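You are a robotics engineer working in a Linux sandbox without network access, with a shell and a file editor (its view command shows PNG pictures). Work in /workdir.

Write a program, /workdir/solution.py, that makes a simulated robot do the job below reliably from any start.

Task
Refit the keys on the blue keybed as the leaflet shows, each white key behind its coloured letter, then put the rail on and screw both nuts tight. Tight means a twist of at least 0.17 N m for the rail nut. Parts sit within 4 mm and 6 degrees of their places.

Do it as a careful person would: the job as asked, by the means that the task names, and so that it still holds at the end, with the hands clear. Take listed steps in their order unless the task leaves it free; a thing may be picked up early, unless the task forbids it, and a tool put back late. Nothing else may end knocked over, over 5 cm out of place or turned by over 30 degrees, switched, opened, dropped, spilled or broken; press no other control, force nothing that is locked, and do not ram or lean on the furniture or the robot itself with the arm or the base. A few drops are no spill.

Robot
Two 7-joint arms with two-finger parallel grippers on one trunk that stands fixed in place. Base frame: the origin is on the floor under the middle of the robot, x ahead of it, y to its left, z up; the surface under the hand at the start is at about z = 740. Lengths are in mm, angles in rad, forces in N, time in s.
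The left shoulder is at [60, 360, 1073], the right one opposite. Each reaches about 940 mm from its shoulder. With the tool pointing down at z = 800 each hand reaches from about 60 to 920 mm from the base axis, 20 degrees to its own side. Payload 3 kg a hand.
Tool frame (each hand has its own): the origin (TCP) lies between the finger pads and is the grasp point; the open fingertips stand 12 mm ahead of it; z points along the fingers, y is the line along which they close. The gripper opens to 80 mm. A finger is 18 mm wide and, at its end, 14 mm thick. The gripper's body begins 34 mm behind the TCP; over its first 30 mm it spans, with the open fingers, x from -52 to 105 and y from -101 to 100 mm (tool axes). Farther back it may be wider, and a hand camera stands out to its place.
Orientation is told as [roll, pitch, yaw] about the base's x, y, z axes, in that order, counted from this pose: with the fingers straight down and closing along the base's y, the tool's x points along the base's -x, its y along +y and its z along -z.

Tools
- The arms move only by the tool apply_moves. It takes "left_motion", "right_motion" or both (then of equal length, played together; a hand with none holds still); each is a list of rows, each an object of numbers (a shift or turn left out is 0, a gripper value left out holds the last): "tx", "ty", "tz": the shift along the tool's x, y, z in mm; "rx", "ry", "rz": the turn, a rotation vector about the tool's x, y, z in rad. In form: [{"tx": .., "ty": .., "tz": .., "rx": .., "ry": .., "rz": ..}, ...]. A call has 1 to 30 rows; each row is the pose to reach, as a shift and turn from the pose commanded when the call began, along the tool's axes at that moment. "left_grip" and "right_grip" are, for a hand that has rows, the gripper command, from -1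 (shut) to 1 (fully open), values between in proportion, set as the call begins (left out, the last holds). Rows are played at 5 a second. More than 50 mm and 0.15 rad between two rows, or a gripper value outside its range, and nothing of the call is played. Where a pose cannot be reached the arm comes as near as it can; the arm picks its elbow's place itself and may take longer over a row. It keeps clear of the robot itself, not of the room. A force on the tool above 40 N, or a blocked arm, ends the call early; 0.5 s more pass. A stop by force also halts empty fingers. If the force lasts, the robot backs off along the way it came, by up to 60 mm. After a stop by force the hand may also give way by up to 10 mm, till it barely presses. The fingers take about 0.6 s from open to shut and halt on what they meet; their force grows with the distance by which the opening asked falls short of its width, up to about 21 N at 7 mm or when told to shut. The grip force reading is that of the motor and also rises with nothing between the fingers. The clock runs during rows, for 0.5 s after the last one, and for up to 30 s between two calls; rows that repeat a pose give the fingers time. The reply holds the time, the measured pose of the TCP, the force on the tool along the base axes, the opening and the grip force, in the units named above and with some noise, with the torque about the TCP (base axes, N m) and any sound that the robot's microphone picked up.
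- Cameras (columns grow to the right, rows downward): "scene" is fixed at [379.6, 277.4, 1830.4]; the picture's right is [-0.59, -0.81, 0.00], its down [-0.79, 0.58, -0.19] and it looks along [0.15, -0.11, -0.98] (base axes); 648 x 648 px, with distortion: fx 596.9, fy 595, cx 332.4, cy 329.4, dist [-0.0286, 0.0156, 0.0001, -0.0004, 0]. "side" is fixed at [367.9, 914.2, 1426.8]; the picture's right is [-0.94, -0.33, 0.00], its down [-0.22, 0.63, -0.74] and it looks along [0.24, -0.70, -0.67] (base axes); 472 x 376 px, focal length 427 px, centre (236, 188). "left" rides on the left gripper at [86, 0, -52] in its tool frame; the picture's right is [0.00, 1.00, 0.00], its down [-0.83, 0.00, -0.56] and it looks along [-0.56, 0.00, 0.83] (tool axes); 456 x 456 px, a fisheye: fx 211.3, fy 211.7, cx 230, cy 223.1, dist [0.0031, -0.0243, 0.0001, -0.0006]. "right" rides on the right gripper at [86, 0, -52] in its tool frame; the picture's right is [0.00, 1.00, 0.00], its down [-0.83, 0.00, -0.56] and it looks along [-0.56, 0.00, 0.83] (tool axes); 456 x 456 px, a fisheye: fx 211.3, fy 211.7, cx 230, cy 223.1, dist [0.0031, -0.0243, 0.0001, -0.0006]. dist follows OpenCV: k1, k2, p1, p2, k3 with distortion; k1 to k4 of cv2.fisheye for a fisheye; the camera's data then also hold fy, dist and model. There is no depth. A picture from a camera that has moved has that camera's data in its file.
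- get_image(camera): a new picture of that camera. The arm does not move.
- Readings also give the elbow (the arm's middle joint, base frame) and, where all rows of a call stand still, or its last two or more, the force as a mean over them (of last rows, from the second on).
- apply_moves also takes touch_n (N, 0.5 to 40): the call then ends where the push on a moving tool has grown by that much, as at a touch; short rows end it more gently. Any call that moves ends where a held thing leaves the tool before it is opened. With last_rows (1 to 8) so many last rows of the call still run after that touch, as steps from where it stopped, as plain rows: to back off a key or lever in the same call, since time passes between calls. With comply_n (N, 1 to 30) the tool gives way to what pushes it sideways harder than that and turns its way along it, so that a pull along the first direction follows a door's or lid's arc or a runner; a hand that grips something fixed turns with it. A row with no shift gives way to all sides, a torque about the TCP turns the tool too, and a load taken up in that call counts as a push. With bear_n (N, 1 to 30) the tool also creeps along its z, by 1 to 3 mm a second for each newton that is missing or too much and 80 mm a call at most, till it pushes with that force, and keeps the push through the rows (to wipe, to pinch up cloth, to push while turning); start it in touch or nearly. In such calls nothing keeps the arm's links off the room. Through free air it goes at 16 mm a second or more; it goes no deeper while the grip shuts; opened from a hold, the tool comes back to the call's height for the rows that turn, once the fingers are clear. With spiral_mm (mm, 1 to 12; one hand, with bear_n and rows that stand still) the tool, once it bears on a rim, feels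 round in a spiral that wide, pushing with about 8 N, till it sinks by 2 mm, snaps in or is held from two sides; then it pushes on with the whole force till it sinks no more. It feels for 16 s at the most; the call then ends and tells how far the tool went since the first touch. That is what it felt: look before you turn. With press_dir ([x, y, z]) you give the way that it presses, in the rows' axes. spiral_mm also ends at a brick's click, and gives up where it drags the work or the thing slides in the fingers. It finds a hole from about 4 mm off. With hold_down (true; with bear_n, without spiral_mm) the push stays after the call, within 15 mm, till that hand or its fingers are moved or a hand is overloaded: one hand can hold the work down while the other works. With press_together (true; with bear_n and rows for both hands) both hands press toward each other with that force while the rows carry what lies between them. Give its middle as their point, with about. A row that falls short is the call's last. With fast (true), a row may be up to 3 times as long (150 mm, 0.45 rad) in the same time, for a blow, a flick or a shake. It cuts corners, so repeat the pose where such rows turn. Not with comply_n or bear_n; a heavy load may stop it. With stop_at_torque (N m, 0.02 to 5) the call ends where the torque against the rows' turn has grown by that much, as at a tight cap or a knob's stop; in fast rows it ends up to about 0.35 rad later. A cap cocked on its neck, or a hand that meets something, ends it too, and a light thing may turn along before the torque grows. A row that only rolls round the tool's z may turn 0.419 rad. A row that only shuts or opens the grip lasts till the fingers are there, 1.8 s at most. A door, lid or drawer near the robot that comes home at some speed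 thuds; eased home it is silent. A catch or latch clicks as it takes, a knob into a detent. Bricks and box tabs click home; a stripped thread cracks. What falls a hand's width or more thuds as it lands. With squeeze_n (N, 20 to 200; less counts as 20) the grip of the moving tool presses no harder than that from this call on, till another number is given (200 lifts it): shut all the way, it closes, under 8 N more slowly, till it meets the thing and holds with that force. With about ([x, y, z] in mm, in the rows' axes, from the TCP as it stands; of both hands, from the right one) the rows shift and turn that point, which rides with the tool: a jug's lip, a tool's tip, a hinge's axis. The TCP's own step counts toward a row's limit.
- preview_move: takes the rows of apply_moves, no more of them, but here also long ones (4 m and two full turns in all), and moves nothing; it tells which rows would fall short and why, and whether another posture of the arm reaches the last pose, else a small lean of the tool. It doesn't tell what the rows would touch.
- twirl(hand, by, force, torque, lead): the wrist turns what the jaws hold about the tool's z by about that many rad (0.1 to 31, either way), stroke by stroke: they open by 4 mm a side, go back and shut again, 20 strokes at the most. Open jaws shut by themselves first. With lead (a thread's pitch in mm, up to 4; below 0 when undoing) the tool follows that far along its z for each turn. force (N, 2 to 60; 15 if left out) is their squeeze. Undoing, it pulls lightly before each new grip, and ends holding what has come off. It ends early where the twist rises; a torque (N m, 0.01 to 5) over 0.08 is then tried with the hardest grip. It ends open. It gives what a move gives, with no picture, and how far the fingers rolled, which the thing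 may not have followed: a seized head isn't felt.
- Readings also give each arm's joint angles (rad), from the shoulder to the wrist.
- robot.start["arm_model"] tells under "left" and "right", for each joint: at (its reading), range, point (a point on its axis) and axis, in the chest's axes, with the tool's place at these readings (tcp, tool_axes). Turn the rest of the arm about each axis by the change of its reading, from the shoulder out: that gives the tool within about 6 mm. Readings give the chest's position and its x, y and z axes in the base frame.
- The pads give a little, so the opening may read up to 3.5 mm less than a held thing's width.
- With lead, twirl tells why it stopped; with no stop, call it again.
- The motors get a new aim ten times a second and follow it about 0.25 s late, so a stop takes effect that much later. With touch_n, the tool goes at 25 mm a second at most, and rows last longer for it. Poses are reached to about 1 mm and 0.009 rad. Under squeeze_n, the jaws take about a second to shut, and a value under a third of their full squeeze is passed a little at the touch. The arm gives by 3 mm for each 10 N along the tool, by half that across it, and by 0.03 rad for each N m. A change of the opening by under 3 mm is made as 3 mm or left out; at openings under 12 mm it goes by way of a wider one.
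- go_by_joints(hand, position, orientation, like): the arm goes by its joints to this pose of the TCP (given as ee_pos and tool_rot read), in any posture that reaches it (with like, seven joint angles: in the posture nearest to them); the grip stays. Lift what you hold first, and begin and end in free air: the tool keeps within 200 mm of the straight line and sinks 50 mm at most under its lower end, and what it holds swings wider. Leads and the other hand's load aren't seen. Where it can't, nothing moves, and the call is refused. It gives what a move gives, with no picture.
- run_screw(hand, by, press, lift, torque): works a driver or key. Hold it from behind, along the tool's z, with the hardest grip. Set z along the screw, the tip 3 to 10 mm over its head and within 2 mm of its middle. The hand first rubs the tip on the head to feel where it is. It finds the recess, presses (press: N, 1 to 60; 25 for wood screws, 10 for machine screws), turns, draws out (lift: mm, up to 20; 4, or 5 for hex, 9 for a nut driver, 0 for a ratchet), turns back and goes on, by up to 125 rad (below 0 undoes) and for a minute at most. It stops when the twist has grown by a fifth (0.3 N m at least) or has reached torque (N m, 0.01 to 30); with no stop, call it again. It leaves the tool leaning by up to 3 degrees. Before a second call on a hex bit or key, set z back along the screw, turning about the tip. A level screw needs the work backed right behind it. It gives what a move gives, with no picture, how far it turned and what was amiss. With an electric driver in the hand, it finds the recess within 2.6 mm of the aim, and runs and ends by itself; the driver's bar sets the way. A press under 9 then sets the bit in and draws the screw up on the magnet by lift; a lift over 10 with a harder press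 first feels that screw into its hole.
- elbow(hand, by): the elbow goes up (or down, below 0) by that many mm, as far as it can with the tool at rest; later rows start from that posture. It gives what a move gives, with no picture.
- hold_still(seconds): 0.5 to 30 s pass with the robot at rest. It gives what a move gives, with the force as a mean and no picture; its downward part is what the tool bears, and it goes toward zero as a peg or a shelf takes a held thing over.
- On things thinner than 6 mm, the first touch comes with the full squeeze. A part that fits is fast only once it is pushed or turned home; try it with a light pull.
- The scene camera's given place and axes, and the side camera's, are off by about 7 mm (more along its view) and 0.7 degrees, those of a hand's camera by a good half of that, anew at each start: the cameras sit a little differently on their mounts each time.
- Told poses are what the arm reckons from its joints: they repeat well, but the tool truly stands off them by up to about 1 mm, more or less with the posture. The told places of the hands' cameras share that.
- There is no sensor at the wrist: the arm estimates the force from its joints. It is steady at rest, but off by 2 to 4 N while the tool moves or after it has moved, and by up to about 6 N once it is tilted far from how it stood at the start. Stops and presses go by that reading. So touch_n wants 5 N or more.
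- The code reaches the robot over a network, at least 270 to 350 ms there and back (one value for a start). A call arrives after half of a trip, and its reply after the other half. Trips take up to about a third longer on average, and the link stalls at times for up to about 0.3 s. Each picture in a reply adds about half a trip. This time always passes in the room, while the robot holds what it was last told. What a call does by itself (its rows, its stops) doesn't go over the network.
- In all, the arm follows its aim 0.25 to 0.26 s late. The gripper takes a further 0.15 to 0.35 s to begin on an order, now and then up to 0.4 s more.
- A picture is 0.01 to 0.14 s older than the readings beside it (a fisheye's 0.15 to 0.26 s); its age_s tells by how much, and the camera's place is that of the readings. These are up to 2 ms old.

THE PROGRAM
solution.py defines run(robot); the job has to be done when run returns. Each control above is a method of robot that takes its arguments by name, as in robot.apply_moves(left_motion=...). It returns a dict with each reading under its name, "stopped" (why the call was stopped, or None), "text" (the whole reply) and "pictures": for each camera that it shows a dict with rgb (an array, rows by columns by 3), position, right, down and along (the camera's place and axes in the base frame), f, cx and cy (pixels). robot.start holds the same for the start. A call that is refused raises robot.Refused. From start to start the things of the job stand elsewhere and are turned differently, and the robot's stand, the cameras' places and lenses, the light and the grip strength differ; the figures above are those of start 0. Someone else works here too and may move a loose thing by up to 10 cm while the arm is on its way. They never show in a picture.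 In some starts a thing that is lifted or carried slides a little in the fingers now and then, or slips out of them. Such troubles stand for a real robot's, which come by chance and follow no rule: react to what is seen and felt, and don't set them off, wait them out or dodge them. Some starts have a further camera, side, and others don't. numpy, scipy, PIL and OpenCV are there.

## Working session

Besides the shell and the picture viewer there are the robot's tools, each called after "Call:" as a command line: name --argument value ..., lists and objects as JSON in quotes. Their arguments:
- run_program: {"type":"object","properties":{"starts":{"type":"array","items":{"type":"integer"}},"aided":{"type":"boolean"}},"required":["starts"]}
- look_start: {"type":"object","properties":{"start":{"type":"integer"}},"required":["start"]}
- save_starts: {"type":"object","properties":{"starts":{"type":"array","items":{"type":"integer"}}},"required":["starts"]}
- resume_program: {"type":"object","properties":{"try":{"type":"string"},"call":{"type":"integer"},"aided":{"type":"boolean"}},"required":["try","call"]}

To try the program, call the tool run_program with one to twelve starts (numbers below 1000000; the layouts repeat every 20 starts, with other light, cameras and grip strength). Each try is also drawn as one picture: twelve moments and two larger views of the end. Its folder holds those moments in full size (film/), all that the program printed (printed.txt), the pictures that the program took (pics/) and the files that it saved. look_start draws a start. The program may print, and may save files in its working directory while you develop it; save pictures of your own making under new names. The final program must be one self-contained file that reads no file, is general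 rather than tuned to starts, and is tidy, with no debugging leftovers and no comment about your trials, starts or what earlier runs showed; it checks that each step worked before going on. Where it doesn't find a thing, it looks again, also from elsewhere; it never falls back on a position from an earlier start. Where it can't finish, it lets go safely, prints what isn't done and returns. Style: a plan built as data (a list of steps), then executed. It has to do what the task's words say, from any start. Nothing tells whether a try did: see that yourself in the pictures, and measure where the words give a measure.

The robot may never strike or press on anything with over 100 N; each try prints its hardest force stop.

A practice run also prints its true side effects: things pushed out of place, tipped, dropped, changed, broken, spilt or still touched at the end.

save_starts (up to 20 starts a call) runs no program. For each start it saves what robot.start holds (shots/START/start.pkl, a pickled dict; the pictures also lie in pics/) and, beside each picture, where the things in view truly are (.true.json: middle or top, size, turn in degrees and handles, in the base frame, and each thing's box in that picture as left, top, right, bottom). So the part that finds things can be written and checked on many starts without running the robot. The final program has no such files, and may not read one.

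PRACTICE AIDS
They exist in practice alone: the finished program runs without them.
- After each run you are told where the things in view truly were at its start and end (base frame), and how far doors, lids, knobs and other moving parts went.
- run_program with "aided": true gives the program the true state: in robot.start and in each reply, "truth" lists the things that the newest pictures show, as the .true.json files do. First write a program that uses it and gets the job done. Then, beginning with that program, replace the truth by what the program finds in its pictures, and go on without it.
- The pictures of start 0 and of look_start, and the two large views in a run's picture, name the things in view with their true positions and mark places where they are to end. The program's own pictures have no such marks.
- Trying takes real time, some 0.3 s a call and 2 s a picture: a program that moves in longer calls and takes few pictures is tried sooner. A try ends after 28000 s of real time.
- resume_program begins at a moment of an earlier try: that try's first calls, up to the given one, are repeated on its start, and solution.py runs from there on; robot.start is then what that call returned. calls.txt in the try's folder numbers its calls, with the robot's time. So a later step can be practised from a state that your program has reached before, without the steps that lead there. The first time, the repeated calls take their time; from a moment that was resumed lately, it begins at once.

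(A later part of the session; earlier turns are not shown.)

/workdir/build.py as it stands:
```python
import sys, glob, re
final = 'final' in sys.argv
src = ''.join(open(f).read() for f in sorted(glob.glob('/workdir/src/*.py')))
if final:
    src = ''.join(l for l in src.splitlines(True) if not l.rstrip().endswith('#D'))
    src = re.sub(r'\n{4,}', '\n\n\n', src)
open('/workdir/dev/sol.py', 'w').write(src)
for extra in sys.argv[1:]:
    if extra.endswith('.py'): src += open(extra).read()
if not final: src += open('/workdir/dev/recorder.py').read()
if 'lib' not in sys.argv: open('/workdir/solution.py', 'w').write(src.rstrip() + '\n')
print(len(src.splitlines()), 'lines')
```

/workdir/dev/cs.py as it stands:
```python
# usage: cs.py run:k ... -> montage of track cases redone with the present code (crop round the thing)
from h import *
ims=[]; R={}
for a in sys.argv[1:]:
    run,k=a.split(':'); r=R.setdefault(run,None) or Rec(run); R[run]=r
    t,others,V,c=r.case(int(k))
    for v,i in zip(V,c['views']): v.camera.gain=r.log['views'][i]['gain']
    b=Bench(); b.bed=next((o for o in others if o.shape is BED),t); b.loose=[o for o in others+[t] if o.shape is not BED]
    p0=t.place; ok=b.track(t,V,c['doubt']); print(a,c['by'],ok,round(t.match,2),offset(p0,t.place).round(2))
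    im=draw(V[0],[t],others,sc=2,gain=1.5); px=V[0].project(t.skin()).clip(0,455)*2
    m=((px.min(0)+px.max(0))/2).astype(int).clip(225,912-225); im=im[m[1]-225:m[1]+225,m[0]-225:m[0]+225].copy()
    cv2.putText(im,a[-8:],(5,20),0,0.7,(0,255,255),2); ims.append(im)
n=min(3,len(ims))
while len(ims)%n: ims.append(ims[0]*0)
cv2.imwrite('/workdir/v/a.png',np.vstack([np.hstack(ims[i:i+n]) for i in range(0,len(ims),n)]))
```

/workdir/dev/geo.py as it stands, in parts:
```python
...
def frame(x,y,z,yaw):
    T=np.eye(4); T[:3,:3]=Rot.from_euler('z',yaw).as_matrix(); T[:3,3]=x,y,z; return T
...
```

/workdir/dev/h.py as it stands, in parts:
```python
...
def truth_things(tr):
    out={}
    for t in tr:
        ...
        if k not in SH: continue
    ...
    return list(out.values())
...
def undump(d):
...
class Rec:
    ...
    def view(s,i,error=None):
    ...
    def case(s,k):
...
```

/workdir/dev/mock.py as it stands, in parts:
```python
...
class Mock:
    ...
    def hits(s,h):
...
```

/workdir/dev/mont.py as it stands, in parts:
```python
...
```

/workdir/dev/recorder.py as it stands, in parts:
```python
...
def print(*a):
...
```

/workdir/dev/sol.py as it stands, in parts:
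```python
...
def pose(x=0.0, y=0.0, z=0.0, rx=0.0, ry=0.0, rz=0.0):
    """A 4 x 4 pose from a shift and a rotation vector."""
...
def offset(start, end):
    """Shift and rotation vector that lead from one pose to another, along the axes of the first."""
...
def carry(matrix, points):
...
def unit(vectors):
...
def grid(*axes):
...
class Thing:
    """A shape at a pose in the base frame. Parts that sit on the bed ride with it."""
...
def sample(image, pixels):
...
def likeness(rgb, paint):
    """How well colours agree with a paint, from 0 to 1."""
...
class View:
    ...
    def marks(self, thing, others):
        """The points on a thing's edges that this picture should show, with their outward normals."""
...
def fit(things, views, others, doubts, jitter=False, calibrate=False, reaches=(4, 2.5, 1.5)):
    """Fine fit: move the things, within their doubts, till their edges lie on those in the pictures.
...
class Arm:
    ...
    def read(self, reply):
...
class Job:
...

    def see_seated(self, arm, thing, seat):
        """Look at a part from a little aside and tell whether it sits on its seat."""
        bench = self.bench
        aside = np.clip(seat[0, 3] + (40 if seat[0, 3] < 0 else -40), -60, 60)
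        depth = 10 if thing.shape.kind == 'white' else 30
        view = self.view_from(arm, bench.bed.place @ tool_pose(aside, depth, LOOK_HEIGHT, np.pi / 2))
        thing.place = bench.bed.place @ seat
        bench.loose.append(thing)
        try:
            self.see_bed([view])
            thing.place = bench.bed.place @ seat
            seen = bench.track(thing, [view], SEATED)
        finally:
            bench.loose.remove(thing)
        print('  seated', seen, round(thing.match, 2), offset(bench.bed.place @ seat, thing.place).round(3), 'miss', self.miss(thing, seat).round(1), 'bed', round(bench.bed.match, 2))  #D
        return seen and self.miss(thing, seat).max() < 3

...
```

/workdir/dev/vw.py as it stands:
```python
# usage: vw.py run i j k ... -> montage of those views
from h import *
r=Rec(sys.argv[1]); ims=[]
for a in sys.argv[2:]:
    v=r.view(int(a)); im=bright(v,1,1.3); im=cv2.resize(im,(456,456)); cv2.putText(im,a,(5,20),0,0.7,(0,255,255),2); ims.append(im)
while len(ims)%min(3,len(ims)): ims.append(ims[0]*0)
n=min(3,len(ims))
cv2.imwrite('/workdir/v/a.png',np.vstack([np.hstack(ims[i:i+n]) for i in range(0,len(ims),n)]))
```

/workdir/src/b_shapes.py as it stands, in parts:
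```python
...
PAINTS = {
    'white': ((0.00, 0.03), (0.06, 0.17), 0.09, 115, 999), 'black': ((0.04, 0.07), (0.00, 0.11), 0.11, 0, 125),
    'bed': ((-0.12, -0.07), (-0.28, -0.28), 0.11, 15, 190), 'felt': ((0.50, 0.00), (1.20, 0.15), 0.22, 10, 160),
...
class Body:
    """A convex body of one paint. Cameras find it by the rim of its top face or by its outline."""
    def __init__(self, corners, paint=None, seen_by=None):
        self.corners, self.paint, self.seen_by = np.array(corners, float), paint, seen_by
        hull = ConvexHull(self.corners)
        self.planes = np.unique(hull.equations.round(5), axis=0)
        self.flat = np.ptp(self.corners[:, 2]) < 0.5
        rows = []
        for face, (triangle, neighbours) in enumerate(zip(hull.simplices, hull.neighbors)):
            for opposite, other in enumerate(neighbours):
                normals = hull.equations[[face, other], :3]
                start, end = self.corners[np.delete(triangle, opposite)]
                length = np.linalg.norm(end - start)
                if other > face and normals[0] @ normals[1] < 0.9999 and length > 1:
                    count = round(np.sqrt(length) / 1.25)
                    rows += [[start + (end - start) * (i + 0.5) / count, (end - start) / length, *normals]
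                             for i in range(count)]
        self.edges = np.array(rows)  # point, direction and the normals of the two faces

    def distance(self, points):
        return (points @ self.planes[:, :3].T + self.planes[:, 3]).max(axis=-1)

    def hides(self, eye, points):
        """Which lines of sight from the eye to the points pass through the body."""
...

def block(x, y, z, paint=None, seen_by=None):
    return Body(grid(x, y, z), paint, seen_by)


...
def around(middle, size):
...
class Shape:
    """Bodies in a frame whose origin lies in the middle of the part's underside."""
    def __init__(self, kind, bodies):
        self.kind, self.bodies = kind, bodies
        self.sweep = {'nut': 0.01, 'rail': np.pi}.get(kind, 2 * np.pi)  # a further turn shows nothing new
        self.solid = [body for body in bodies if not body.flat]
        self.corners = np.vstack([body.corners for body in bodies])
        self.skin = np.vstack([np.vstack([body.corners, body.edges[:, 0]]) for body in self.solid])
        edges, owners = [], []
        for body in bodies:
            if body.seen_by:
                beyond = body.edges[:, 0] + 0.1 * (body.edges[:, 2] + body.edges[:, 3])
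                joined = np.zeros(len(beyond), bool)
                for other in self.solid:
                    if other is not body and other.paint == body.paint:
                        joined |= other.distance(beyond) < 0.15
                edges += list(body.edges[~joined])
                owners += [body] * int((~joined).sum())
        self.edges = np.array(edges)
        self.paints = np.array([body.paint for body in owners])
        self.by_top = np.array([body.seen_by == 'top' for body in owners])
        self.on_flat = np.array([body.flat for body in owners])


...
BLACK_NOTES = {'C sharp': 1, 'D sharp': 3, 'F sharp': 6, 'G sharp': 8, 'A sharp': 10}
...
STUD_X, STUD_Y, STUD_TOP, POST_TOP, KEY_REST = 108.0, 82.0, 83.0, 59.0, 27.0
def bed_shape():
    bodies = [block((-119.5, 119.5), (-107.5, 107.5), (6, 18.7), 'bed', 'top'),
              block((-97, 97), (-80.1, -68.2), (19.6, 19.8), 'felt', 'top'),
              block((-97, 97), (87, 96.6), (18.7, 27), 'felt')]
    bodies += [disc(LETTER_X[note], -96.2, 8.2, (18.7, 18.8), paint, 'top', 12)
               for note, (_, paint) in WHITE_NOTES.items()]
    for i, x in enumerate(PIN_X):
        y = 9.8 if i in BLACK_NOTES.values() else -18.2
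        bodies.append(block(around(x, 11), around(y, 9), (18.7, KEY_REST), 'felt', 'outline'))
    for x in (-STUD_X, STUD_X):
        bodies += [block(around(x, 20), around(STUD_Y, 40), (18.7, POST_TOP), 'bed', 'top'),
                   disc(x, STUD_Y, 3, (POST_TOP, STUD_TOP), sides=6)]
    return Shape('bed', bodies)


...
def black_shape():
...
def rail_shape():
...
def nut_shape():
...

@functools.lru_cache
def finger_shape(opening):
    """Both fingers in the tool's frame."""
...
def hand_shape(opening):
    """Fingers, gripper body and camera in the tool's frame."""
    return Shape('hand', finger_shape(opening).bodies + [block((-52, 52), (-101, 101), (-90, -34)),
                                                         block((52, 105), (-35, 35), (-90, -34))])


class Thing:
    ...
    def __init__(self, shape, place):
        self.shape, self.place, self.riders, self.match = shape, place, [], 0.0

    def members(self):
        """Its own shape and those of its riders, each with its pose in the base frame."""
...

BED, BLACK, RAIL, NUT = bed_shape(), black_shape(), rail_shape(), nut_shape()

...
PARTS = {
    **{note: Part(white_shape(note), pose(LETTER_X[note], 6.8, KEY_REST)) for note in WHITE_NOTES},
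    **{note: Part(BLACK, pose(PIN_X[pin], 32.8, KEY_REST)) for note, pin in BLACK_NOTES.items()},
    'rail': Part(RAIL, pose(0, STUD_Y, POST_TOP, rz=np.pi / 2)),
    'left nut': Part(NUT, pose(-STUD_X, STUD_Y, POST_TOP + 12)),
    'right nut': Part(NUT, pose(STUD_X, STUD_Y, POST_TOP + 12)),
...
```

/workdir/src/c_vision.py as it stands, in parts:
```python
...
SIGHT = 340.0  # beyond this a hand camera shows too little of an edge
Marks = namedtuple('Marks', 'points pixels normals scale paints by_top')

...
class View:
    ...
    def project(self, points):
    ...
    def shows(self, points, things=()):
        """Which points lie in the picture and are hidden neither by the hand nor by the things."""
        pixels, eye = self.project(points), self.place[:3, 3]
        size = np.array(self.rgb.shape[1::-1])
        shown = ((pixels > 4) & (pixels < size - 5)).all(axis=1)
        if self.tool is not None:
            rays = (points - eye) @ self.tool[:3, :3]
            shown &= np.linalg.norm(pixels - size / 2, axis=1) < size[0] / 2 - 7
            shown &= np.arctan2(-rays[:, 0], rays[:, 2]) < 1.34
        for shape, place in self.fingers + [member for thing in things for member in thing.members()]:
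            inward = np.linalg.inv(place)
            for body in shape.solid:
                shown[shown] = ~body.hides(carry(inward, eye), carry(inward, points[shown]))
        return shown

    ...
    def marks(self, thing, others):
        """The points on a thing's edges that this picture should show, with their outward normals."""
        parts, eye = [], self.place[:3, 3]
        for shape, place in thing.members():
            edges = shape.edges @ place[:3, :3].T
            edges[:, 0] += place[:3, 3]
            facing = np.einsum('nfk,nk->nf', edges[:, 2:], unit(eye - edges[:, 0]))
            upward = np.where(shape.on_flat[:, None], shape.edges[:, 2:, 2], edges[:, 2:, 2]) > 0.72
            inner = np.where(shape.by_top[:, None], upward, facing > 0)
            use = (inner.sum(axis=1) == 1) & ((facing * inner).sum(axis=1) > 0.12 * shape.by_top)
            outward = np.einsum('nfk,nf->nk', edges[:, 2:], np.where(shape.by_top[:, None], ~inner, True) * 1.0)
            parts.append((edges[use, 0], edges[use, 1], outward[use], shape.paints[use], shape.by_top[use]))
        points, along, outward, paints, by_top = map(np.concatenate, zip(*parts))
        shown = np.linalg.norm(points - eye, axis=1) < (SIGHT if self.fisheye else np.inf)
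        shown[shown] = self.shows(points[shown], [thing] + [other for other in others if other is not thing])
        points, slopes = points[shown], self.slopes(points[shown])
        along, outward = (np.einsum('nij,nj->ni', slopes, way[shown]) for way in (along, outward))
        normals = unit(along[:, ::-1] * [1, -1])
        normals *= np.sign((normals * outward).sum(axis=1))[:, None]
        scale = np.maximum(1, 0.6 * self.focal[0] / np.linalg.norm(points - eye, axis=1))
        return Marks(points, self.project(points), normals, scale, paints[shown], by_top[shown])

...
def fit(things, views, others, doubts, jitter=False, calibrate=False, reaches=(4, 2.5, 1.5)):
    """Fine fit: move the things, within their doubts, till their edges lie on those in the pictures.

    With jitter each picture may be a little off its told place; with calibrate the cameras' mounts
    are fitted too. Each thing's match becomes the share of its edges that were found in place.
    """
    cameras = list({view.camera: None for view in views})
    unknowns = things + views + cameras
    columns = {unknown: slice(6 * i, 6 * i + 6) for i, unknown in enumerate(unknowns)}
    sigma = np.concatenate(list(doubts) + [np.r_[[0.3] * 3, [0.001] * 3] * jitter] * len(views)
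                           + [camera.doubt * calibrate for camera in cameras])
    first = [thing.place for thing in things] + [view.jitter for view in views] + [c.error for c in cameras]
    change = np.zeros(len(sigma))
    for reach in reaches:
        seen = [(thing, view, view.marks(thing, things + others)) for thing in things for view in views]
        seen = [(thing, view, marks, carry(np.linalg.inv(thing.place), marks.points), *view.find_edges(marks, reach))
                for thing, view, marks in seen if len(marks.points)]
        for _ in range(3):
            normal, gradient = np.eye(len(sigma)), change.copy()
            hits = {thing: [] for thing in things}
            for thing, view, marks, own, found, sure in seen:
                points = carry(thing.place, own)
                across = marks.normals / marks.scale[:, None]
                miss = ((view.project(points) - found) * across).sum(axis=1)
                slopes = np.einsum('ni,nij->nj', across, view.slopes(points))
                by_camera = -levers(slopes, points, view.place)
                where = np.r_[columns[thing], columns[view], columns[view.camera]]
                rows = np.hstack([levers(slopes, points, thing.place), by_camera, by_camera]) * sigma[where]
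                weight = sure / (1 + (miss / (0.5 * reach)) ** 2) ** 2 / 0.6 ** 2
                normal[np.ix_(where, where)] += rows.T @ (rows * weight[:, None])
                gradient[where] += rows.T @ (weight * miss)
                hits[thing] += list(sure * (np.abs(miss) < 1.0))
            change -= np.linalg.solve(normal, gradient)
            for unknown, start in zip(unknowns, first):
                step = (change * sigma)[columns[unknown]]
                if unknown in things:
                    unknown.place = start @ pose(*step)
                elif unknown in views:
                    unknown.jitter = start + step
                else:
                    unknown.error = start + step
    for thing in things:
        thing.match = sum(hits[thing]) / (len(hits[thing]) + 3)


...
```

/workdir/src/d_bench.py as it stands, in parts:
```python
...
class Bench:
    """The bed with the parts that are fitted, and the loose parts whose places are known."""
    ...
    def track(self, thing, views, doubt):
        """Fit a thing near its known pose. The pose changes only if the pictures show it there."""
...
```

View /workdir/v/a.png

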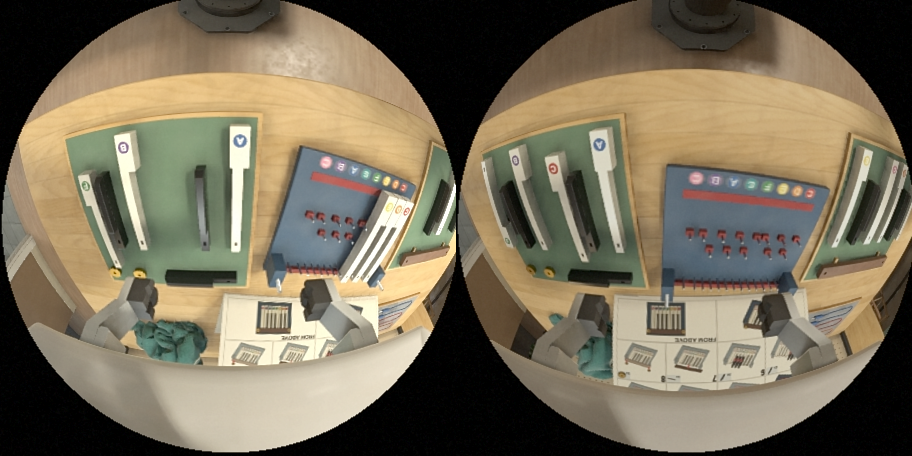

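```bash
cd /workdir; cp -r src src_011
cat > dev/t25.py <<'E'
# colours just inside the true outline of black keys
from h import *
rows=[]
for run in ('011_start0','011_start7','011_start13','011_start14','011_start19'):
    r=Rec(run)
    for k,c in enumerate(r.tracks):
        if c['thing'][0]!='black' or len(c['views'])!=1 or not c['ok']: continue
        t,others,V,c=r.case(k); v=V[0]; v=r.view(c['views'][0],c['errors'][0]); t=undump(c['after'])
        m=v.marks(t,others); s=m.paints=='black'
        if not s.any(): continue
        ins=sample(v.rgb,(m.pixels-m.normals*m.scale[:,None]*2)[None])[0][s]; out=sample(v.rgb,(m.pixels+m.normals*m.scale[:,None]*2)[None])[0][s]
        rows.append(np.c_[ins,out,likeness(ins,'black')])
a=np.vstack(rows); bad=a[:,6]<0.5; print(len(a),bad.mean())
tint=-np.diff(np.log(a[:,:3]+6),axis=1); lev=a[:,:3].mean(1)
for nm,s in (('good',~bad),('bad',bad)):
    print(nm,'level',np.percentile(lev[s],[5,25,50,75,95]),'r/g',np.percentile(tint[s,0],[5,25,50,75,95]),'g/b',np.percentile(tint[s,1],[5,25,50,75,95]))
print('outside of bad',np.percentile(a[bad,3:6].mean(1),[5,25,50,75,95]))
E
python3 dev/t25.py; cat dev/s15.sh; grep -n "skin\|\.gap(\|\.distance(" src/*.py dev/mock.py | grep -v "^src/b_" | cut -c1-140
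```

```text
5286 0.14945138100643207
good level [18.648 27.106 37.455 51.431 83.998] r/g [-0.155  0.01   0.053  0.081  0.123] g/b [0.083 0.128 0.166 0.22  0.402]
bad level [45.183 48.985 54.83  64.068 87.546] r/g [-0.148  0.046  0.076  0.09   0.122] g/b [0.179 0.203 0.223 0.254 0.328]
outside of bad [ 49.413  83.482 105.604 168.137 205.372]
cd /workdir/dev; (python3 t15.py $1 > /tmp/a.txt 2>&1 & python3 t15.py $2 > /tmp/b.txt 2>&1; wait); cat /tmp/a.txt /tmp/b.txt | grep -oE "MISSING.*|WRONG.*|Error.*" | tr '\n' ' '; cat /tmp/a.txt /tmp/b.txt | python3 -c "
import sys,re,collections
d=collections.defaultdict(list)
for l in sys.stdin:
    w=l.split()
    if w[:1]==['found']: d[w[2],w[1]].append(float(w[-2]))
    if w[:1]==['bed']: d['bed','True'].append(float(w[-1]))
for k in sorted(d): print(k,len(d[k]),sorted(d[k])[:6] if k[1]=='True' else sorted(d[k])[-6:])
"
src/d_bench.py:98:        skin = thing.skin()
src/d_bench.py:99:        ring = np.vstack([skin[::4] + step for step in grid((-22, 22), (-22, 22), (0,))])
src/d_bench.py:102:        ground |= np.min([other.distance(ring) for other in self.things], axis=0) < 12
src/d_bench.py:104:        return ground.mean() > 0.5 and any(view.shows(skin).mean() > 0.85 for view in top.views)
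src/d_bench.py:108:        skin = thing.skin()
src/d_bench.py:109:        core = (skin + np.median(skin, axis=0) * [0, 0, 1]) / [1, 1, 2]
src/d_bench.py:110:        inside = np.min([other.distance(core) for other in self.things], axis=0) < 0.5
src/f_job.py:113:            if Thing(hand_shape(round(width + play)), tool).gap(others) > 1.5:
src/f_job.py:159:            points = np.vstack([carry(place @ np.linalg.inv(arm.place), load.skin()) for place in way])
src/f_job.py:160:            if min(thing.distance(points).min() for thing in things) > 6:
src/f_job.py:192:                if min(other.distance(points + (0, 0, 10)).min() for other in others) > 5:
dev/mock.py:37:                p=grid(np.linspace(-9,9,7),np.arange(-s.open[h]/2,s.open[h]/2,.5),np.linspace(-8,12,11)); p=p[t.distance(carr
dev/mock.py:48:        low=t.skin()[:,2].min()
dev/mock.py:56:        if hand.skin()[:,2].min()<740: out.append('hand-table')
dev/mock.py:57:        out+=[f'hand-{o.name}' for o in others if hand.gap([o])<-.3]
dev/mock.py:59:        if hand.gap([Thing(hand_shape(round(s.open[g])),s.tool[g])])<3: out.append('hand-hand')
dev/mock.py:61:            if t.skin()[:,2].min()<s.floor(t)-1: out.append('held-floor')
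dev/mock.py:62:            out+=[f'held-{o.name}' for o in others if t.gap([o])<-2.1 and not (t.shape in (RAIL,NUT) and o is s.bed and abs(o
```

```bash
cd /workdir; cat dev/mock.py
```

```text
"""Kinematic stand-in for the robot: perfect moves, truth instead of vision. Catches logic errors and collisions."""
import sys, pickle, json, builtins, traceback
sys.path.insert(0,'/workdir/dev')
import sol
from h import *
class Refused(Exception): pass
class Mock:
    Refused=Refused
    def __init__(s,layout,events=()):
        s.start=pickle.load(open(f'/workdir/shots/{layout}/start.pkl','rb')); s.start.setdefault('stopped',None)
        tr={}
        for f in glob.glob(f'/workdir/shots/{layout}/pics/*.true.json'):
            j=json.load(open(f))
            for t in (j['things'] if isinstance(j,dict) else j): tr[t['name'],tuple(t['centre'])]=t
        s.things=truth_things(tr.values()); s.bed=[t for t in s.things if t.shape is BED][0]
        nut=[t for t in s.things if t.shape is NUT][0]; s.things.append(Thing(NUT,nut.place@pose(55))); s.things[-1].name='nut'
        s.tool={h:toolpose(s.start,h) for h in ('left','right')}; s.open={h:80. for h in s.tool}; s.held={h:None for h in s.tool}
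        s.clock=0; s.calls=0; s.pics=0; s.warn=[]; s.events=list(events); s.carries=0; s.turned={}; s.worst=99
        s.pic=dict(s.start['pictures']['left']); s.pic['rgb']=np.zeros((8,8,3),np.uint8)
    def reply(s,stopped=None,text=''):
        r=dict(clock=s.clock,stopped=stopped,text=text or stopped or '',pictures={c:s.pic for c in('left','right','scene')}); s.calls+=1
        for h,T in s.tool.items():
            r[h+'_ee_pos']=T[:3,3].tolist(); r[h+'_tool_rot']=Rotation.from_matrix((T@R0)[:3,:3]).as_euler('xyz').tolist(); r[h+'_width']=s.open[h]; r[h+'_force']=[0,0,0]
        return r
    def get_image(s,camera): s.clock+=.5; s.pics+=1; return s.reply()
    def hold_still(s,seconds): s.clock+=seconds; return s.reply()
    def say(s,m):
        m=f'{s.step}: {m}'
        if m not in s.warn: s.warn.append(m)
    def grip(s,h,w):
        T=s.tool[h]
        if s.held[h] and w>s.open[h]+1:
            t=s.held[h][0]; s.held[h]=None
            if not any(v and v[0] is t for v in s.held.values()): s.drop(t)
        if w<s.open[h] and not s.held[h]:
            for t in s.things:
                p=grid(np.linspace(-9,9,7),np.arange(-s.open[h]/2,s.open[h]/2,.5),np.linspace(-8,12,11)); p=p[t.distance(carry(T,p))<0]
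                if len(p) and np.ptp(p[:,1])>w:
                    s.held[h]=(t,np.linalg.inv(T)@t.place); s.open[h]=np.ptp(p[:,1])+.2; s.carries+=1; s.way=0; return
        if not s.held[h]: s.open[h]=w
    def drop(s,t):
        if t is s.bed: return
        for n,(sh,seat) in PARTS.items():
            for tw in twins(sh,s.bed.place@seat):
                o=offset(tw,t.place)
                if sh is t.shape and np.abs(o[:2]).max()<2 and -2<o[2]<16 and np.abs(o[3:5 if sh is NUT else 6]).max()<.05:
                    t.place=raised(tw,6*(sh is NUT)); t.seat=n; return
        low=t.skin()[:,2].min()
        if low>756: s.say(f'released in the air at {low:.0f}')
        t.place=raised(t.place,s.floor(t)-low)
    def floor(s,t): return 749 if abs(t.place[1,3]-s.bed.place[1,3])>150 else 740
    def hits(s,h):
        t=s.held[h] and s.held[h][0]
        others=[o for o in s.things if o is not t and np.linalg.norm(o.place[:3,3]-s.tool[h][:3,3])<330]
        hand=Thing(hand_shape(round(s.open[h])),s.tool[h]); out=[]
        if hand.skin()[:,2].min()<740: out.append('hand-table')
        out+=[f'hand-{o.name}' for o in others if hand.gap([o])<-.3]
        g='left' if h=='right' else 'right'
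        if hand.gap([Thing(hand_shape(round(s.open[g])),s.tool[g])])<3: out.append('hand-hand')
        if t and t is not s.bed:
            if t.skin()[:,2].min()<s.floor(t)-1: out.append('held-floor')
            out+=[f'held-{o.name}' for o in others if t.gap([o])<-2.1 and not (t.shape in (RAIL,NUT) and o is s.bed and abs(offset(s.bed.place,t.place)[1]-82)<3)]
        return out
    def apply_moves(s,left_motion=None,right_motion=None,left_grip=None,right_grip=None,touch_n=None,**kw):
        stop=None
        for h,rows,g in (('left',left_motion,left_grip),('right',right_motion,right_grip)):
            if not rows: continue
            if not 1<=len(rows)<=30: raise Refused('rows')
            P=[s.tool[h]]+[s.tool[h]@pose(*[r.get(k,0) for k in('tx','ty','tz','rx','ry','rz')]) for r in rows]
            for a,b in zip(P,P[1:]):
                o=offset(a,b)
                if np.linalg.norm(o[:3])>50 or np.linalg.norm(o[3:])>.15: s.say('row too long'); raise Refused('long')
            if g is not None: s.grip(h,40*(g+1))
            s.clock+=1
            for a,b in zip(P,P[1:]):
                o=offset(a,b); d=np.linalg.norm(o[:3]); n=int(d/(2 if touch_n else 15))+1; s.clock+=max(.2,d/25 if touch_n else 0)
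                sp=s.arms[h].spare(b); s.worst=min(s.worst,sp)
                if sp<0: s.say(f'{h} out of reach')
                for i in range(1,n+1):
                    s.tool[h]=a@pose(*o*i/n)
                    if s.held[h]:
                        t,rel=s.held[h]; t.place=s.tool[h]@rel; s.way+=d/n
                        for e in s.events:
                            if e[0]==s.carries and s.way>e[1] and t is not s.bed:
                                s.events.remove(e); s.held[h]=None; s.open[h]=0; e[2](s,t); return s.reply('the held thing left the tool')
                    hit=s.hits(h) if s.tool[h][2,3]<960 or s.held['left'] or s.held['right'] else []
                    if hit:
                        if hit!=['held-floor'] or not touch_n: s.say(f'{h} {hit} touch={touch_n}')
                        if touch_n: return s.reply('the force on the tool changed')
        return s.reply()
    def twirl(s,hand,by,lead,**kw):
        t=min((t for t in s.things if t.shape is NUT),key=lambda t:np.linalg.norm(t.place[:3,3]-s.tool[hand][:3,3]))
        left=37.5-s.turned.get(t,0); d=min(by,left); s.turned[t]=s.turned.get(t,0)+d; t.place=raised(t.place,-d/6.25); s.tool[hand]=raised(s.tool[hand],-d/10); s.clock+=4*d+3; s.open[hand]=32
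        return s.reply(None,'stopped: the twist at the wrist rose to the torque asked for' if left<by else 'twirled')
def install(m):
    def track(self,thing,views,doubt,*a,**k):
        c=[(np.abs(offset(thing.place,tw)*[1,1,1,60,30,60]).max(),tw) for t in m.things if t.shape is thing.shape for tw in twins(t.shape,t.place)]
        if thing.shape is NUT: c=[(np.abs(thing.place[:3,3]-tw[:3,3]).max()+30*np.abs(thing.place[:3,2]-tw[:3,2]).max()+.01*d,tw) for d,tw in c]
        d,tw=min(c,key=lambda c:c[0]); ok=d<max(8,3*max(doubt[:3])); thing.match=.9*ok
        if ok: thing.place=tw.copy()
        return ok
    def find_bed(self,*a,**k): self.bed.place=m.bed.place.copy(); self.bed.match=.9; return True
    def find_loose(self,views,low,high,*a,**k):
        for t in m.things:
            if t.shape in self.missing() and (t.place[:2,3]>low).all() and (t.place[:2,3]<high).all() and not self.buried(t,.3) and not any(np.abs(u.place-t.place).max()<5 for u in self.loose):
                self.loose.append(Thing(t.shape,t.place.copy()))
    Bench.track=track; Bench.find_bed=find_bed; Bench.find_loose=find_loose; Bench.calibrate=lambda *a:None; Camera.balance=lambda *a:None
    TopView.search=lambda self,thing,count:[m.bed.place.copy()]
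    trays=[pose(*np.median([t.place[:3,3] for t in m.things if t.shape is not BED and sg*(t.place[1,3]-m.bed.place[1,3])>0 and t.shape.kind=='white'],axis=0)) for sg in(1,-1)]
    def paint_at(self,paint,p):
        d=np.min([np.max(np.abs(p[:,:2]-T[:2,3]-(48,0))-(142,135),axis=1) for T in trays],axis=0)
        return 1.*(d<-3) if paint=='mat' else 1.*((d>8)&(p[:,0]>trays[0][0,3]-130)&(p[:,0]<trays[0][0,3]+220))
    TopView.paint_at=paint_at
def trial(layout,events=(),verbose=False,steps=None):
    m=Mock(layout,events); install(m); lines=[]
    sol.print=lambda *a:lines.append(' '.join(map(str,a)))
    job=Job(m); m.arms={a.name:a for a in job.arms}; m.job=job; ok=True
    try:
        for st in (PLAN if steps is None else [PLAN[i] for i in steps]):
            m.step=st.title
            if not job.do(st): ok=False; break
        job.clear_hands()
    except Exception: lines.append('CRASH: '+traceback.format_exc()[-600:]); ok=False
    print(layout,'OK' if ok else 'FAILED',len(m.things),'things, seated',len({getattr(t,'seat',0) for t in m.things}-{0}),'clock',round(m.clock),'calls',m.calls,'pics',m.pics,'carries',m.carries,'spare',round(m.worst),m.warn,[l[:700] for l in lines if l[0]!=' ' and ': ' in l][:8],flush=True)
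    if verbose: print('\n'.join(l[:170] for l in lines))
    return m
if __name__=='__main__':
    for l in eval(sys.argv[1]): trial(l,verbose=len(sys.argv)>2)
```

```bash
cd /workdir; python3 - <<'E'
import re
p='src/b_shapes.py'; s=open(p).read()
s=s.replace("'black': ((0.04, 0.07), (0.00, 0.11), 0.11, 0, 125)","'black': ((0.01, 0.07), (0.07, 0.23), 0.11, 0, 125)")
s=s.replace('''        rows = []
        for face,''','''        self.slight = hull.volume < 250  # too small to hide anything
        rows, skin = [], [self.corners]
        for face,''')
s=s.replace('''                    rows += [[start + (end - start) * (i + 0.5) / count, (end - start) / length, *normals]
                             for i in range(count)]
        self.edges = np.array(rows)  # point, direction and the normals of the two faces

    def distance(self, points):
        return (points @ self.planes[:, :3].T + self.planes[:, 3]).max(axis=-1)
''','''                    rows += [[start + (end - start) * (i + 0.5) / count, (end - start) / count, *normals]
                             for i in range(count)]
                    skin.append(np.linspace(start, end, int(length / 9) + 2)[1:-1])
        self.edges = np.array(rows)  # the middle of a piece of edge, the piece, and the normals of its two faces
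        self.skin = np.vstack(skin)
''')
s=s.replace('''def block(x, y, z, paint''','''def outside(planes, points):
    """How far points lie outside a convex body; below zero within it."""
    return (points @ planes[:, :3].T + planes[:, 3]).max(axis=-1)


def block(x, y, z, paint''')
s=s.replace("self.skin = np.vstack([np.vstack([body.corners, body.edges[:, 0]]) for body in self.solid])","self.skin = np.vstack([body.skin for body in self.solid])")
s=s.replace("joined |= other.distance(beyond) < 0.15","joined |= outside(other.planes, beyond) < 0.15")
s=s.replace('''        bodies.append(block(around(x, 11), around(y, 9), (18.7, KEY_REST), 'felt', 'outline'))
''','''        bodies += [block(around(x, 11), around(y, 9), (18.7, KEY_REST), 'felt', 'outline'),
                   block(around(x, 2.5), around(y, 2.5), (KEY_REST, 41)),
                   block(around(x, 2.5), around(STUD_Y, 2.5), (18.7, 46))]
''')
s=s.replace('''@functools.lru_cache
def finger_shape''','''def leaflet_shape():
    """An A3 board that leans back on its stand, away from the middle of its foot along x."""
    board = carry(pose(ry=-np.pi / 3), grid((0, 297), (-210, 210), (-1, 0)))
    return Shape('leaflet', [Body(board, 'white', 'outline'), Body(np.vstack([board, board * (1, 1, 0)]))])


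@functools.lru_cache
def finger_shape''')
s=s.replace('''    """Fingers, gripper body and camera in the tool's frame."""
    return Shape('hand', finger_shape(opening).bodies + [block((-52, 52), (-101, 101), (-90, -34)),
                                                         block((52, 105), (-35, 35), (-90, -34))])
''','''    """Fingers, gripper body, camera and wrist in the tool's frame."""
    return Shape('hand', finger_shape(opening).bodies + [block((-52, 52), (-101, 101), (-100, -34)),
                                                         block((52, 105), (-35, 35), (-100, -34)),
                                                         block((-55, 55), (-55, 55), (-260, -100))])
''')
a=s.index("    def distance(self, points):\n        return np.min([body.distance"); b=s.index("BED, BLACK, RAIL, NUT =")
s=s[:a].rstrip('\n')+'''


class Solids:
    """The bodies of some things in the base frame, to test for room."""

    def __init__(self, things):
        self.bodies = [(body.planes @ np.linalg.inv(place), carry(place, body.skin))
                       for thing in things for shape, place in thing.members() for body in shape.solid]
        self.low = np.array([skin.min(axis=0) for _, skin in self.bodies])
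        self.high = np.array([skin.max(axis=0) for _, skin in self.bodies])

    def near(self, low, high, within):
        apart = np.maximum(self.low - high, low - self.high).max(axis=1)
        return [self.bodies[i] for i in np.flatnonzero(apart < within)]

    def distance(self, points, within=25.0):
        rooms = [outside(planes, points) for planes, _ in self.near(points.min(axis=0), points.max(axis=0), within)]
        return np.min(rooms + [np.full(len(points), within)], axis=0)

    def gap(self, thing, within=20.0):
        """The least room between a thing and these bodies, below zero where they overlap."""
        other = Solids([thing])
        for (planes, skin), low, high in zip(other.bodies, other.low, other.high):
            for own_planes, own_skin in self.near(low, high, max(within, 0)):
                within = min(within, outside(own_planes, skin).min(), outside(planes, own_skin).min())
        return within

    def lift(self, points, margin):
        """By how much the points have to rise, to be over all of these bodies by a margin."""
        needs = [-np.inf]
        for (planes, _), low, high in zip(self.bodies, self.low - margin, self.high + margin):
            over = points[((points[:, :2] > low[:2]) & (points[:, :2] < high[:2])).all(axis=1)]
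            upward = planes[:, 2] > -1e-6
            slope = np.where(upward, np.maximum(planes[:, 2], 1e-6), planes[:, 2])
            ways = (margin - over @ planes[:, :3].T - planes[:, 3]) / slope
            top, bottom = ways[:, upward].min(axis=1), ways[:, ~upward].max(axis=1)
            needs.append(top[top > bottom].max(initial=-np.inf))
        return max(needs)


'''+s[b:]
s=s.replace("BED, BLACK, RAIL, NUT = bed_shape(), black_shape(), rail_shape(), nut_shape()","BED, BLACK, RAIL, NUT, LEAFLET = bed_shape(), black_shape(), rail_shape(), nut_shape(), leaflet_shape()")
s=s.replace("self.shape, self.place, self.riders, self.match = shape, place, [], 0.0","self.shape, self.place, self.riders = shape, place, []\n        self.match = self.evidence = 0.0")
open(p,'w').write(s)

p='src/c_vision.py'; s=open(p).read()
s=s.replace("'points pixels normals scale paints by_top'","'points pixels normals scale weights paints by_top'")
s=s.replace('''                shown[shown] = ~body.hides(carry(inward, eye), carry(inward, points[shown]))''','''                if not body.slight:
                    shown[shown] = ~body.hides(carry(inward, eye), carry(inward, points[shown]))''')
s=s.replace('''        return Marks(points, self.project(points), normals, scale, paints[shown], by_top[shown])''','''        weights = np.minimum(1, np.linalg.norm(along, axis=1) / 5)
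        return Marks(points, self.project(points), normals, scale, weights, paints[shown], by_top[shown])''')
s=s.replace("hits = {thing: [] for thing in things}","hits = {thing: np.zeros(2) for thing in things}")
s=s.replace("weight = sure / (1 + (miss / (0.5 * reach)) ** 2) ** 2 / 0.6 ** 2","weight = marks.weights * sure / (1 + (miss / (0.5 * reach)) ** 2) ** 2 / 0.5 ** 2")
s=s.replace("hits[thing] += list(sure * (np.abs(miss) < 1.0))","hits[thing] += marks.weights @ (sure * (np.abs(miss) < 1.0)), marks.weights.sum()")
s=s.replace('''        thing.match = sum(hits[thing]) / (len(hits[thing]) + 3)''','''        found, sought = hits[thing]
        thing.match, thing.evidence = found / (sought + 1), found - sought / 2''')
s=s.replace("Each thing's match becomes the share of its edges that were found in place.","Each thing's match becomes the share of its edges that were found in place,\n    and its evidence the amount by which these outweigh the others.")
open(p,'w').write(s)

p='src/d_bench.py'; s=open(p).read()
s=s.replace("ground |= np.min([other.distance(ring) for other in self.things], axis=0) < 12","ground |= Solids(self.things).distance(ring) < 12")
s=s.replace("inside = np.min([other.distance(core) for other in self.things], axis=0) < 0.5","inside = Solids(self.things).distance(core) < 0.5")
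open(p,'w').write(s)
E
python3 build.py lib; cat > dev/t26.py <<'E'
# redo recorded single-view tracks with the present code; positives vs truth, and negatives (thing absent / shifted)
from h import *
import collections
S=collections.defaultdict(list)
def redo(r,k,change=None):
    t,others,V,c=r.case(k)
    b=Bench(); b.bed=next((o for o in others if o.shape is BED),t); b.loose=[o for o in others+[t] if o.shape not in (BED,LEAFLET)]
    if change: change(t,b)
    ok=b.track(t,V,c['doubt']); return t,ok,b
kinds=sys.argv[1].split(',')
for run in sys.argv[2:]:
    r=Rec(run); cnt=collections.Counter()
    for k,c in enumerate(r.tracks):
        if len(c['views'])!=1: continue
        vv=r.log['views'][c['views'][0]]; tr=vv['truth']; name=c['thing'][0]; kind=undump(c['thing']).shape.kind
        if not tr or kind not in kinds: continue
        by=c['by']
        if kind=='bed': by='held' if vv['opening']<40 else 'open'
        if by=='pick' and vv['opening']<60: by='between'
        cnt[kind,by]+=1
        if cnt[kind,by]>(3 if kind in('white','bed','nut') else 9): continue
        T=[t for t in truth_things(tr) if t.name==name]
        if not T: continue
        p0=c['thing'][1]; t0=min(T,key=lambda t:np.linalg.norm(t.place[:3,3]-p0[:3,3])); d0=np.linalg.norm(t0.place[:3,3]-p0[:3,3])
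        if d0<5:
            t,ok,b=redo(r,k); S[kind,by].append((t.match,ok,*offset(t0.place,t.place)[:3],run[9:],k))
        if kind=='black' and by=='see_seated':
            for n in BLACK_NOTES:
                bed=[undump(o) for o in c['others'] if o[0]=='bed'][0]; p=bed.place@PARTS[n].seat
                if min(np.linalg.norm(u.place[:3,3]-p[:3,3]) for u in T)>20 and 25<abs((np.linalg.inv(p)@vv['tool'])[0,3])<90:
                    t,ok,b=redo(r,k,lambda t,b:setattr(t,'place',p)); S[kind,'EMPTY'].append((-t.match,not ok,*offset(p,t.place)[:3],run[9:],k))
for key,L in sorted(S.items()):
    a=np.array([l[:5] for l in L],float); ok=a[:,1]>0
    print(*key,len(L),'ok',ok.sum(),'match',np.percentile(a[:,0],[0,10,50]).round(2),'d',a[ok,2:].mean(0).round(1),a[ok,2:].std(0).round(1),[(l[5],l[6],round(float(l[0]),2)) for l in sorted(L)[:3]])
E
(python3 dev/t26.py black 011_start{0,7,19,13,14} > /tmp/a.txt 2>&1 & python3 dev/t26.py white,rail,nut,bed 011_start{0,7,19,13,14,4} > /tmp/b.txt 2>&1; wait); cat /tmp/a.txt /tmp/b.txt
```

```text
1360 lines
black EMPTY 24 ok 22 match [-0.63 -0.53 -0.44] d [-0. -0.  0.] [0. 0. 0.] [('13', 63, -0.63), ('7', 53, -0.55), ('14', 59, -0.53)]
black between 32 ok 32 match [0.65 0.69 0.85] d [-0.1  0.3 -0.5] [0.6 0.9 1.1] [('14', 62, 0.65), ('13', 91, 0.65), ('13', 83, 0.68)]
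black pick 30 ok 30 match [0.7  0.73 0.82] d [ 0.   0.4 -0.8] [0.6 1.4 1.7] [('0', 81, 0.7), ('13', 86, 0.73), ('0', 108, 0.73)]
black see_held 26 ok 23 match [0.45 0.56 0.83] d [-0.2 -0.1  0.5] [0.7 1.  1.5] [('7', 72, 0.45), ('7', 68, 0.46), ('7', 57, 0.52)]
black see_seated 16 ok 15 match [0.52 0.63 0.7 ] d [-0.4 -1.   0.5] [0.8 1.2 3.6] [('7', 53, 0.52), ('14', 59, 0.62), ('19', 53, 0.63)]
bed held 18 ok 18 match [0.7  0.74 0.84] d [-0.1  0.5 -0.6] [1.2 0.9 0.8] [('4', 13, 0.7), ('7', 9, 0.74), ('4', 11, 0.75)]
bed open 17 ok 17 match [0.74 0.79 0.83] d [ 0.   0.6 -0.6] [1.1 0.7 0.7] [('7', 10, 0.74), ('7', 16, 0.77), ('0', 4, 0.79)]
nut between 1 ok 1 match [0.9 0.9 0.9] d [ 0.6 -1.1  0.2] [0. 0. 0.] [('19', 93, 0.9)]
nut pick 1 ok 1 match [0.93 0.93 0.93] d [ 0.7 -1.4 -0.5] [0. 0. 0.] [('19', 92, 0.93)]
nut see_held 1 ok 1 match [0.87 0.87 0.87] d [0.3 1.2 0.4] [0. 0. 0.] [('19', 94, 0.87)]
nut see_seated 2 ok 2 match [0.84 0.84 0.85] d [0.4 0.9 0.3] [0.  0.4 0.1] [('19', 97, 0.84), ('19', 107, 0.87)]
rail between 3 ok 3 match [0.74 0.74 0.75] d [-1.9 -0.9 -1.6] [0.2 0.6 1. ] [('13', 101, 0.74), ('13', 97, 0.75), ('19', 87, 0.97)]
rail pick 3 ok 3 match [0.98 0.98 0.98] d [-1.6 -0.8 -1.9] [0.3 0.5 0.9] [('13', 96, 0.98), ('13', 100, 0.98), ('19', 86, 0.98)]
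rail see_held 3 ok 3 match [0.71 0.72 0.77] d [ 0.4  0.7 -0.6] [0.1 0.1 0.7] [('13', 98, 0.71), ('19', 88, 0.77), ('13', 102, 0.78)]
rail see_seated 2 ok 2 match [0.74 0.74 0.74] d [-0.2  1.3 -1.6] [0.1 1.6 1.5] [('19', 91, 0.74), ('13', 105, 0.74)]
white between 18 ok 18 match [0.83 0.89 0.97] d [ 0.  -0.2 -0.5] [0.8 0.7 0.8] [('13', 5, 0.83), ('0', 22, 0.86), ('19', 1, 0.9)]
white pick 18 ok 18 match [0.87 0.98 0.98] d [ 0.2 -0.2 -0.5] [0.8 0.7 0.9] [('0', 21, 0.87), ('14', 0, 0.98), ('13', 4, 0.98)]
white see_held 17 ok 17 match [0.74 0.78 0.87] d [-0.2 -0.   0.1] [1.  0.6 1. ] [('0', 23, 0.74), ('13', 6, 0.78), ('0', 29, 0.79)]
white see_seated 18 ok 18 match [0.95 0.97 0.98] d [ 0.2 -0.1 -0.7] [0.8 0.6 0.8] [('19', 5, 0.95), ('0', 5, 0.97), ('13', 9, 0.97)]
```

```bash
cd /workdir; cat > dev/t27.py <<'E'
# presence test at every seat in the see_seated views
from h import *
import collections
S=collections.defaultdict(list); TINY=np.array([0.4,0.7,0.5,0.002,0.005,0.002])
for run in sys.argv[1:]:
    r=Rec(run)
    for k,c in enumerate(r.tracks):
        if c['by']!='see_seated' and not (c['thing'][0]!='bed' and c['by']=='see_seated'): continue
        if c['thing'][0] in ('bed','nut'): continue
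        t,others,V,c=r.case(k); tr=r.log['views'][c['views'][0]]['truth']; T=truth_things(tr); bed=[o for o in others if o.shape is BED][0]
        there={n:any(u.shape is p.shape and np.linalg.norm(u.place[:3,3]-(bed.place@p.seat)[:3,3])<4 for u in T) for n,p in PARTS.items() if 'nut' not in n}
        if not there['high C'] and k%3: continue
        for n in there:
            if n in BLACK_NOTES and not there['high C']: continue
            bed.riders=[PARTS[m] for m in there if there[m] and m!=n]
            th=Thing(PARTS[n].shape,bed.place@PARTS[n].seat); fit([th],V,[bed],[TINY],reaches=(2,1.5))
            off=abs((np.linalg.inv(bed.place@PARTS[n].seat)@V[0].place)[0,3]) if n!='rail' else 0
            S[th.shape.kind,there[n],int(off//30*30) if n in BLACK_NOTES else 0].append((th.match,th.evidence))
for key,L in sorted(S.items()):
    a=np.array(L); print(*key,len(L),'match',np.percentile(a[:,0],[0,10,50,90,100]).round(2),'evid',np.percentile(a[:,1],[0,50,100]).round(1))
E
python3 dev/t27.py 011_start{0,7,19,13,14}
```

```text
black False 0 33 match [0.02 0.32 0.37 0.6  0.63] evid [-19.3  -3.3   5.9]
black False 30 17 match [0.06 0.08 0.16 0.43 0.56] evid [-11.7  -8.4   2.2]
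black False 60 11 match [0.03 0.06 0.12 0.19 0.43] evid [-11.9  -7.1  -1.4]
black False 90 5 match [0.11 0.13 0.17 0.24 0.25] evid [-9.6 -5.7 -5. ]
black False 120 1 match [0.23 0.23 0.23 0.23 0.23] evid [-5.5 -5.5 -5.5]
black True 0 13 match [0.16 0.22 0.64 0.85 0.88] evid [-13.3   4.5  16.4]
black True 30 17 match [0.42 0.47 0.58 0.7  0.76] evid [-1.1  2.7  8. ]
black True 60 13 match [0.55 0.55 0.68 0.75 0.83] evid [1.5 3.7 9. ]
black True 90 5 match [0.58 0.61 0.79 0.83 0.84] evid [2.1 4.9 9.3]
rail False 0 30 match [0.   0.   0.02 0.03 0.62] evid [-18.9 -14.4   4.2]
rail True 0 1 match [0.73 0.73 0.73 0.73 0.73] evid [7.8 7.8 7.8]
white False 0 30 match [0.   0.   0.   0.02 0.04] evid [-29.1 -28.  -21.6]
white True 0 218 match [0.65 0.9  0.97 0.98 0.98] evid [ 8.8 27.1 29.4]
```

```bash
cd /workdir; python3 - <<'E'
p='src/c_vision.py'; s=open(p).read()
old=s[s.index("            parts.append((edges[use, 0]"):s.index("        points, along, outward, paints, by_top = map")]
new='''            behind = edges[:, 0] + unit(outward) + 60 * unit(edges[:, 0] - eye)
            for body in shape.plain:
                use &= shape.by_top | ~body.hides(*(carry(np.linalg.inv(place), end) for end in (eye, behind)))
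'''+old
s=s.replace(old,new); open(p,'w').write(s)
p='src/b_shapes.py'; s=open(p).read()
s=s.replace('''        self.corners = np.vstack([body.corners for body in bodies])
''','''        self.plain = self.solid if kind in ('black', 'nut') else []  # where these overlap in a picture, no edge shows
        self.corners = np.vstack([body.corners for body in bodies])
''')
open(p,'w').write(s)
E
python3 build.py lib; sed -i 's/TINY=np.array(.*)$/TINY=np.array([0.5,1,1.5,0.015,0.01,0.005])/; s/reaches=(2,1.5))/reaches=(2.5,1.5))/; s/append((th.match,th.evidence))/append((th.match,th.evidence,np.abs(carry(np.linalg.inv(bed.place@PARTS[n].seat)@th.place,th.shape.corners)-th.shape.corners).max()))/; s/\[0,50,100\]).round(1))/[0,50,100]).round(1),"miss",np.percentile(a[:,2],[0,50,90,100]).round(1))/' dev/t27.py; (python3 dev/t27.py 011_start{0,7,19,13,14} > /tmp/a.txt 2>&1 & python3 dev/t26.py black,nut 011_start{0,7,19,13,14} > /tmp/b.txt 2>&1; wait); cat /tmp/a.txt /tmp/b.txt
```

```text
1364 lines
black False 0 33 match [0.34 0.35 0.42 0.64 0.67] evid [-5.8 -1.5  6.9] miss [0.1 1.4 2.7 3.3]
black False 30 17 match [0.15 0.16 0.21 0.48 0.71] evid [-8.1 -6.8  6. ] miss [0.4 1.5 2.3 2.7]
black False 60 11 match [0.17 0.2  0.28 0.32 0.48] evid [-8.1 -3.9  0.1] miss [1.2 1.9 2.2 2.7]
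black False 90 5 match [0.24 0.25 0.29 0.3  0.3 ] evid [-5.4 -4.  -3.5] miss [1.  1.3 1.9 2.2]
black False 120 1 match [0.31 0.31 0.31 0.31 0.31] evid [-3.2 -3.2 -3.2] miss [1.3 1.3 1.3 1.3]
black True 0 13 match [0.16 0.25 0.73 0.93 0.96] evid [-11.9   6.5  18. ] miss [0.7 1.2 1.6 2.1]
black True 30 17 match [0.5  0.59 0.72 0.79 0.85] evid [0.5 5.9 9.2] miss [0.1 0.7 1.1 1.4]
black True 60 13 match [0.6  0.63 0.78 0.83 0.84] evid [2.6 5.5 8.9] miss [0.4 0.8 1.4 1.5]
black True 90 5 match [0.72 0.73 0.79 0.87 0.87] evid [3.7 6.2 9.2] miss [0.3 0.9 1.4 1.5]
rail False 0 30 match [0.   0.01 0.03 0.05 0.6 ] evid [-19.  -13.8   3.3] miss [0.1 0.8 1.8 2.3]
rail True 0 1 match [0.72 0.72 0.72 0.72 0.72] evid [7.6 7.6 7.6] miss [0.5 0.5 0.5 0.5]
white False 0 30 match [0.   0.   0.01 0.04 0.04] evid [-29.1 -26.8 -21.1] miss [0.  0.3 1.6 2.6]
white True 0 218 match [0.72 0.92 0.98 0.98 0.98] evid [12.3 27.7 29.5] miss [0.5 1.2 1.5 2.3]
black EMPTY 24 ok 16 match [-0.77 -0.71 -0.46] d [-0. -0.  0.] [0. 0. 0.] [('13', 69, -0.77), ('19', 59, -0.72), ('14', 59, -0.72)]
black between 32 ok 32 match [0.65 0.69 0.87] d [-0.1  0.3 -0.6] [0.6 0.9 1.2] [('14', 62, 0.65), ('13', 83, 0.66), ('0', 109, 0.68)]
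black pick 30 ok 30 match [0.73 0.76 0.86] d [ 0.   0.4 -0.7] [0.7 1.3 1.5] [('0', 81, 0.73), ('0', 100, 0.74), ('0', 108, 0.76)]
black see_held 26 ok 23 match [0.33 0.61 0.84] d [-0.2 -0.   0.2] [0.7 1.  1.6] [('7', 68, 0.33), ('7', 72, 0.46), ('7', 57, 0.54)]
black see_seated 16 ok 16 match [0.66 0.7  0.77] d [-0.4 -0.9  0.5] [0.8 1.1 3.2] [('7', 53, 0.66), ('19', 53, 0.7), ('19', 77, 0.7)]
nut between 1 ok 1 match [0.9 0.9 0.9] d [ 0.6 -1.1  0.2] [0. 0. 0.] [('19', 93, 0.9)]
nut pick 1 ok 1 match [0.93 0.93 0.93] d [ 0.7 -1.4 -0.5] [0. 0. 0.] [('19', 92, 0.93)]
nut see_held 1 ok 1 match [0.87 0.87 0.87] d [0.3 1.2 0.4] [0. 0. 0.] [('19', 94, 0.87)]
nut see_seated 2 ok 2 match [0.84 0.84 0.86] d [0.3 0.6 0.3] [0.  0.6 0.1] [('19', 97, 0.84), ('19', 107, 0.88)]
```

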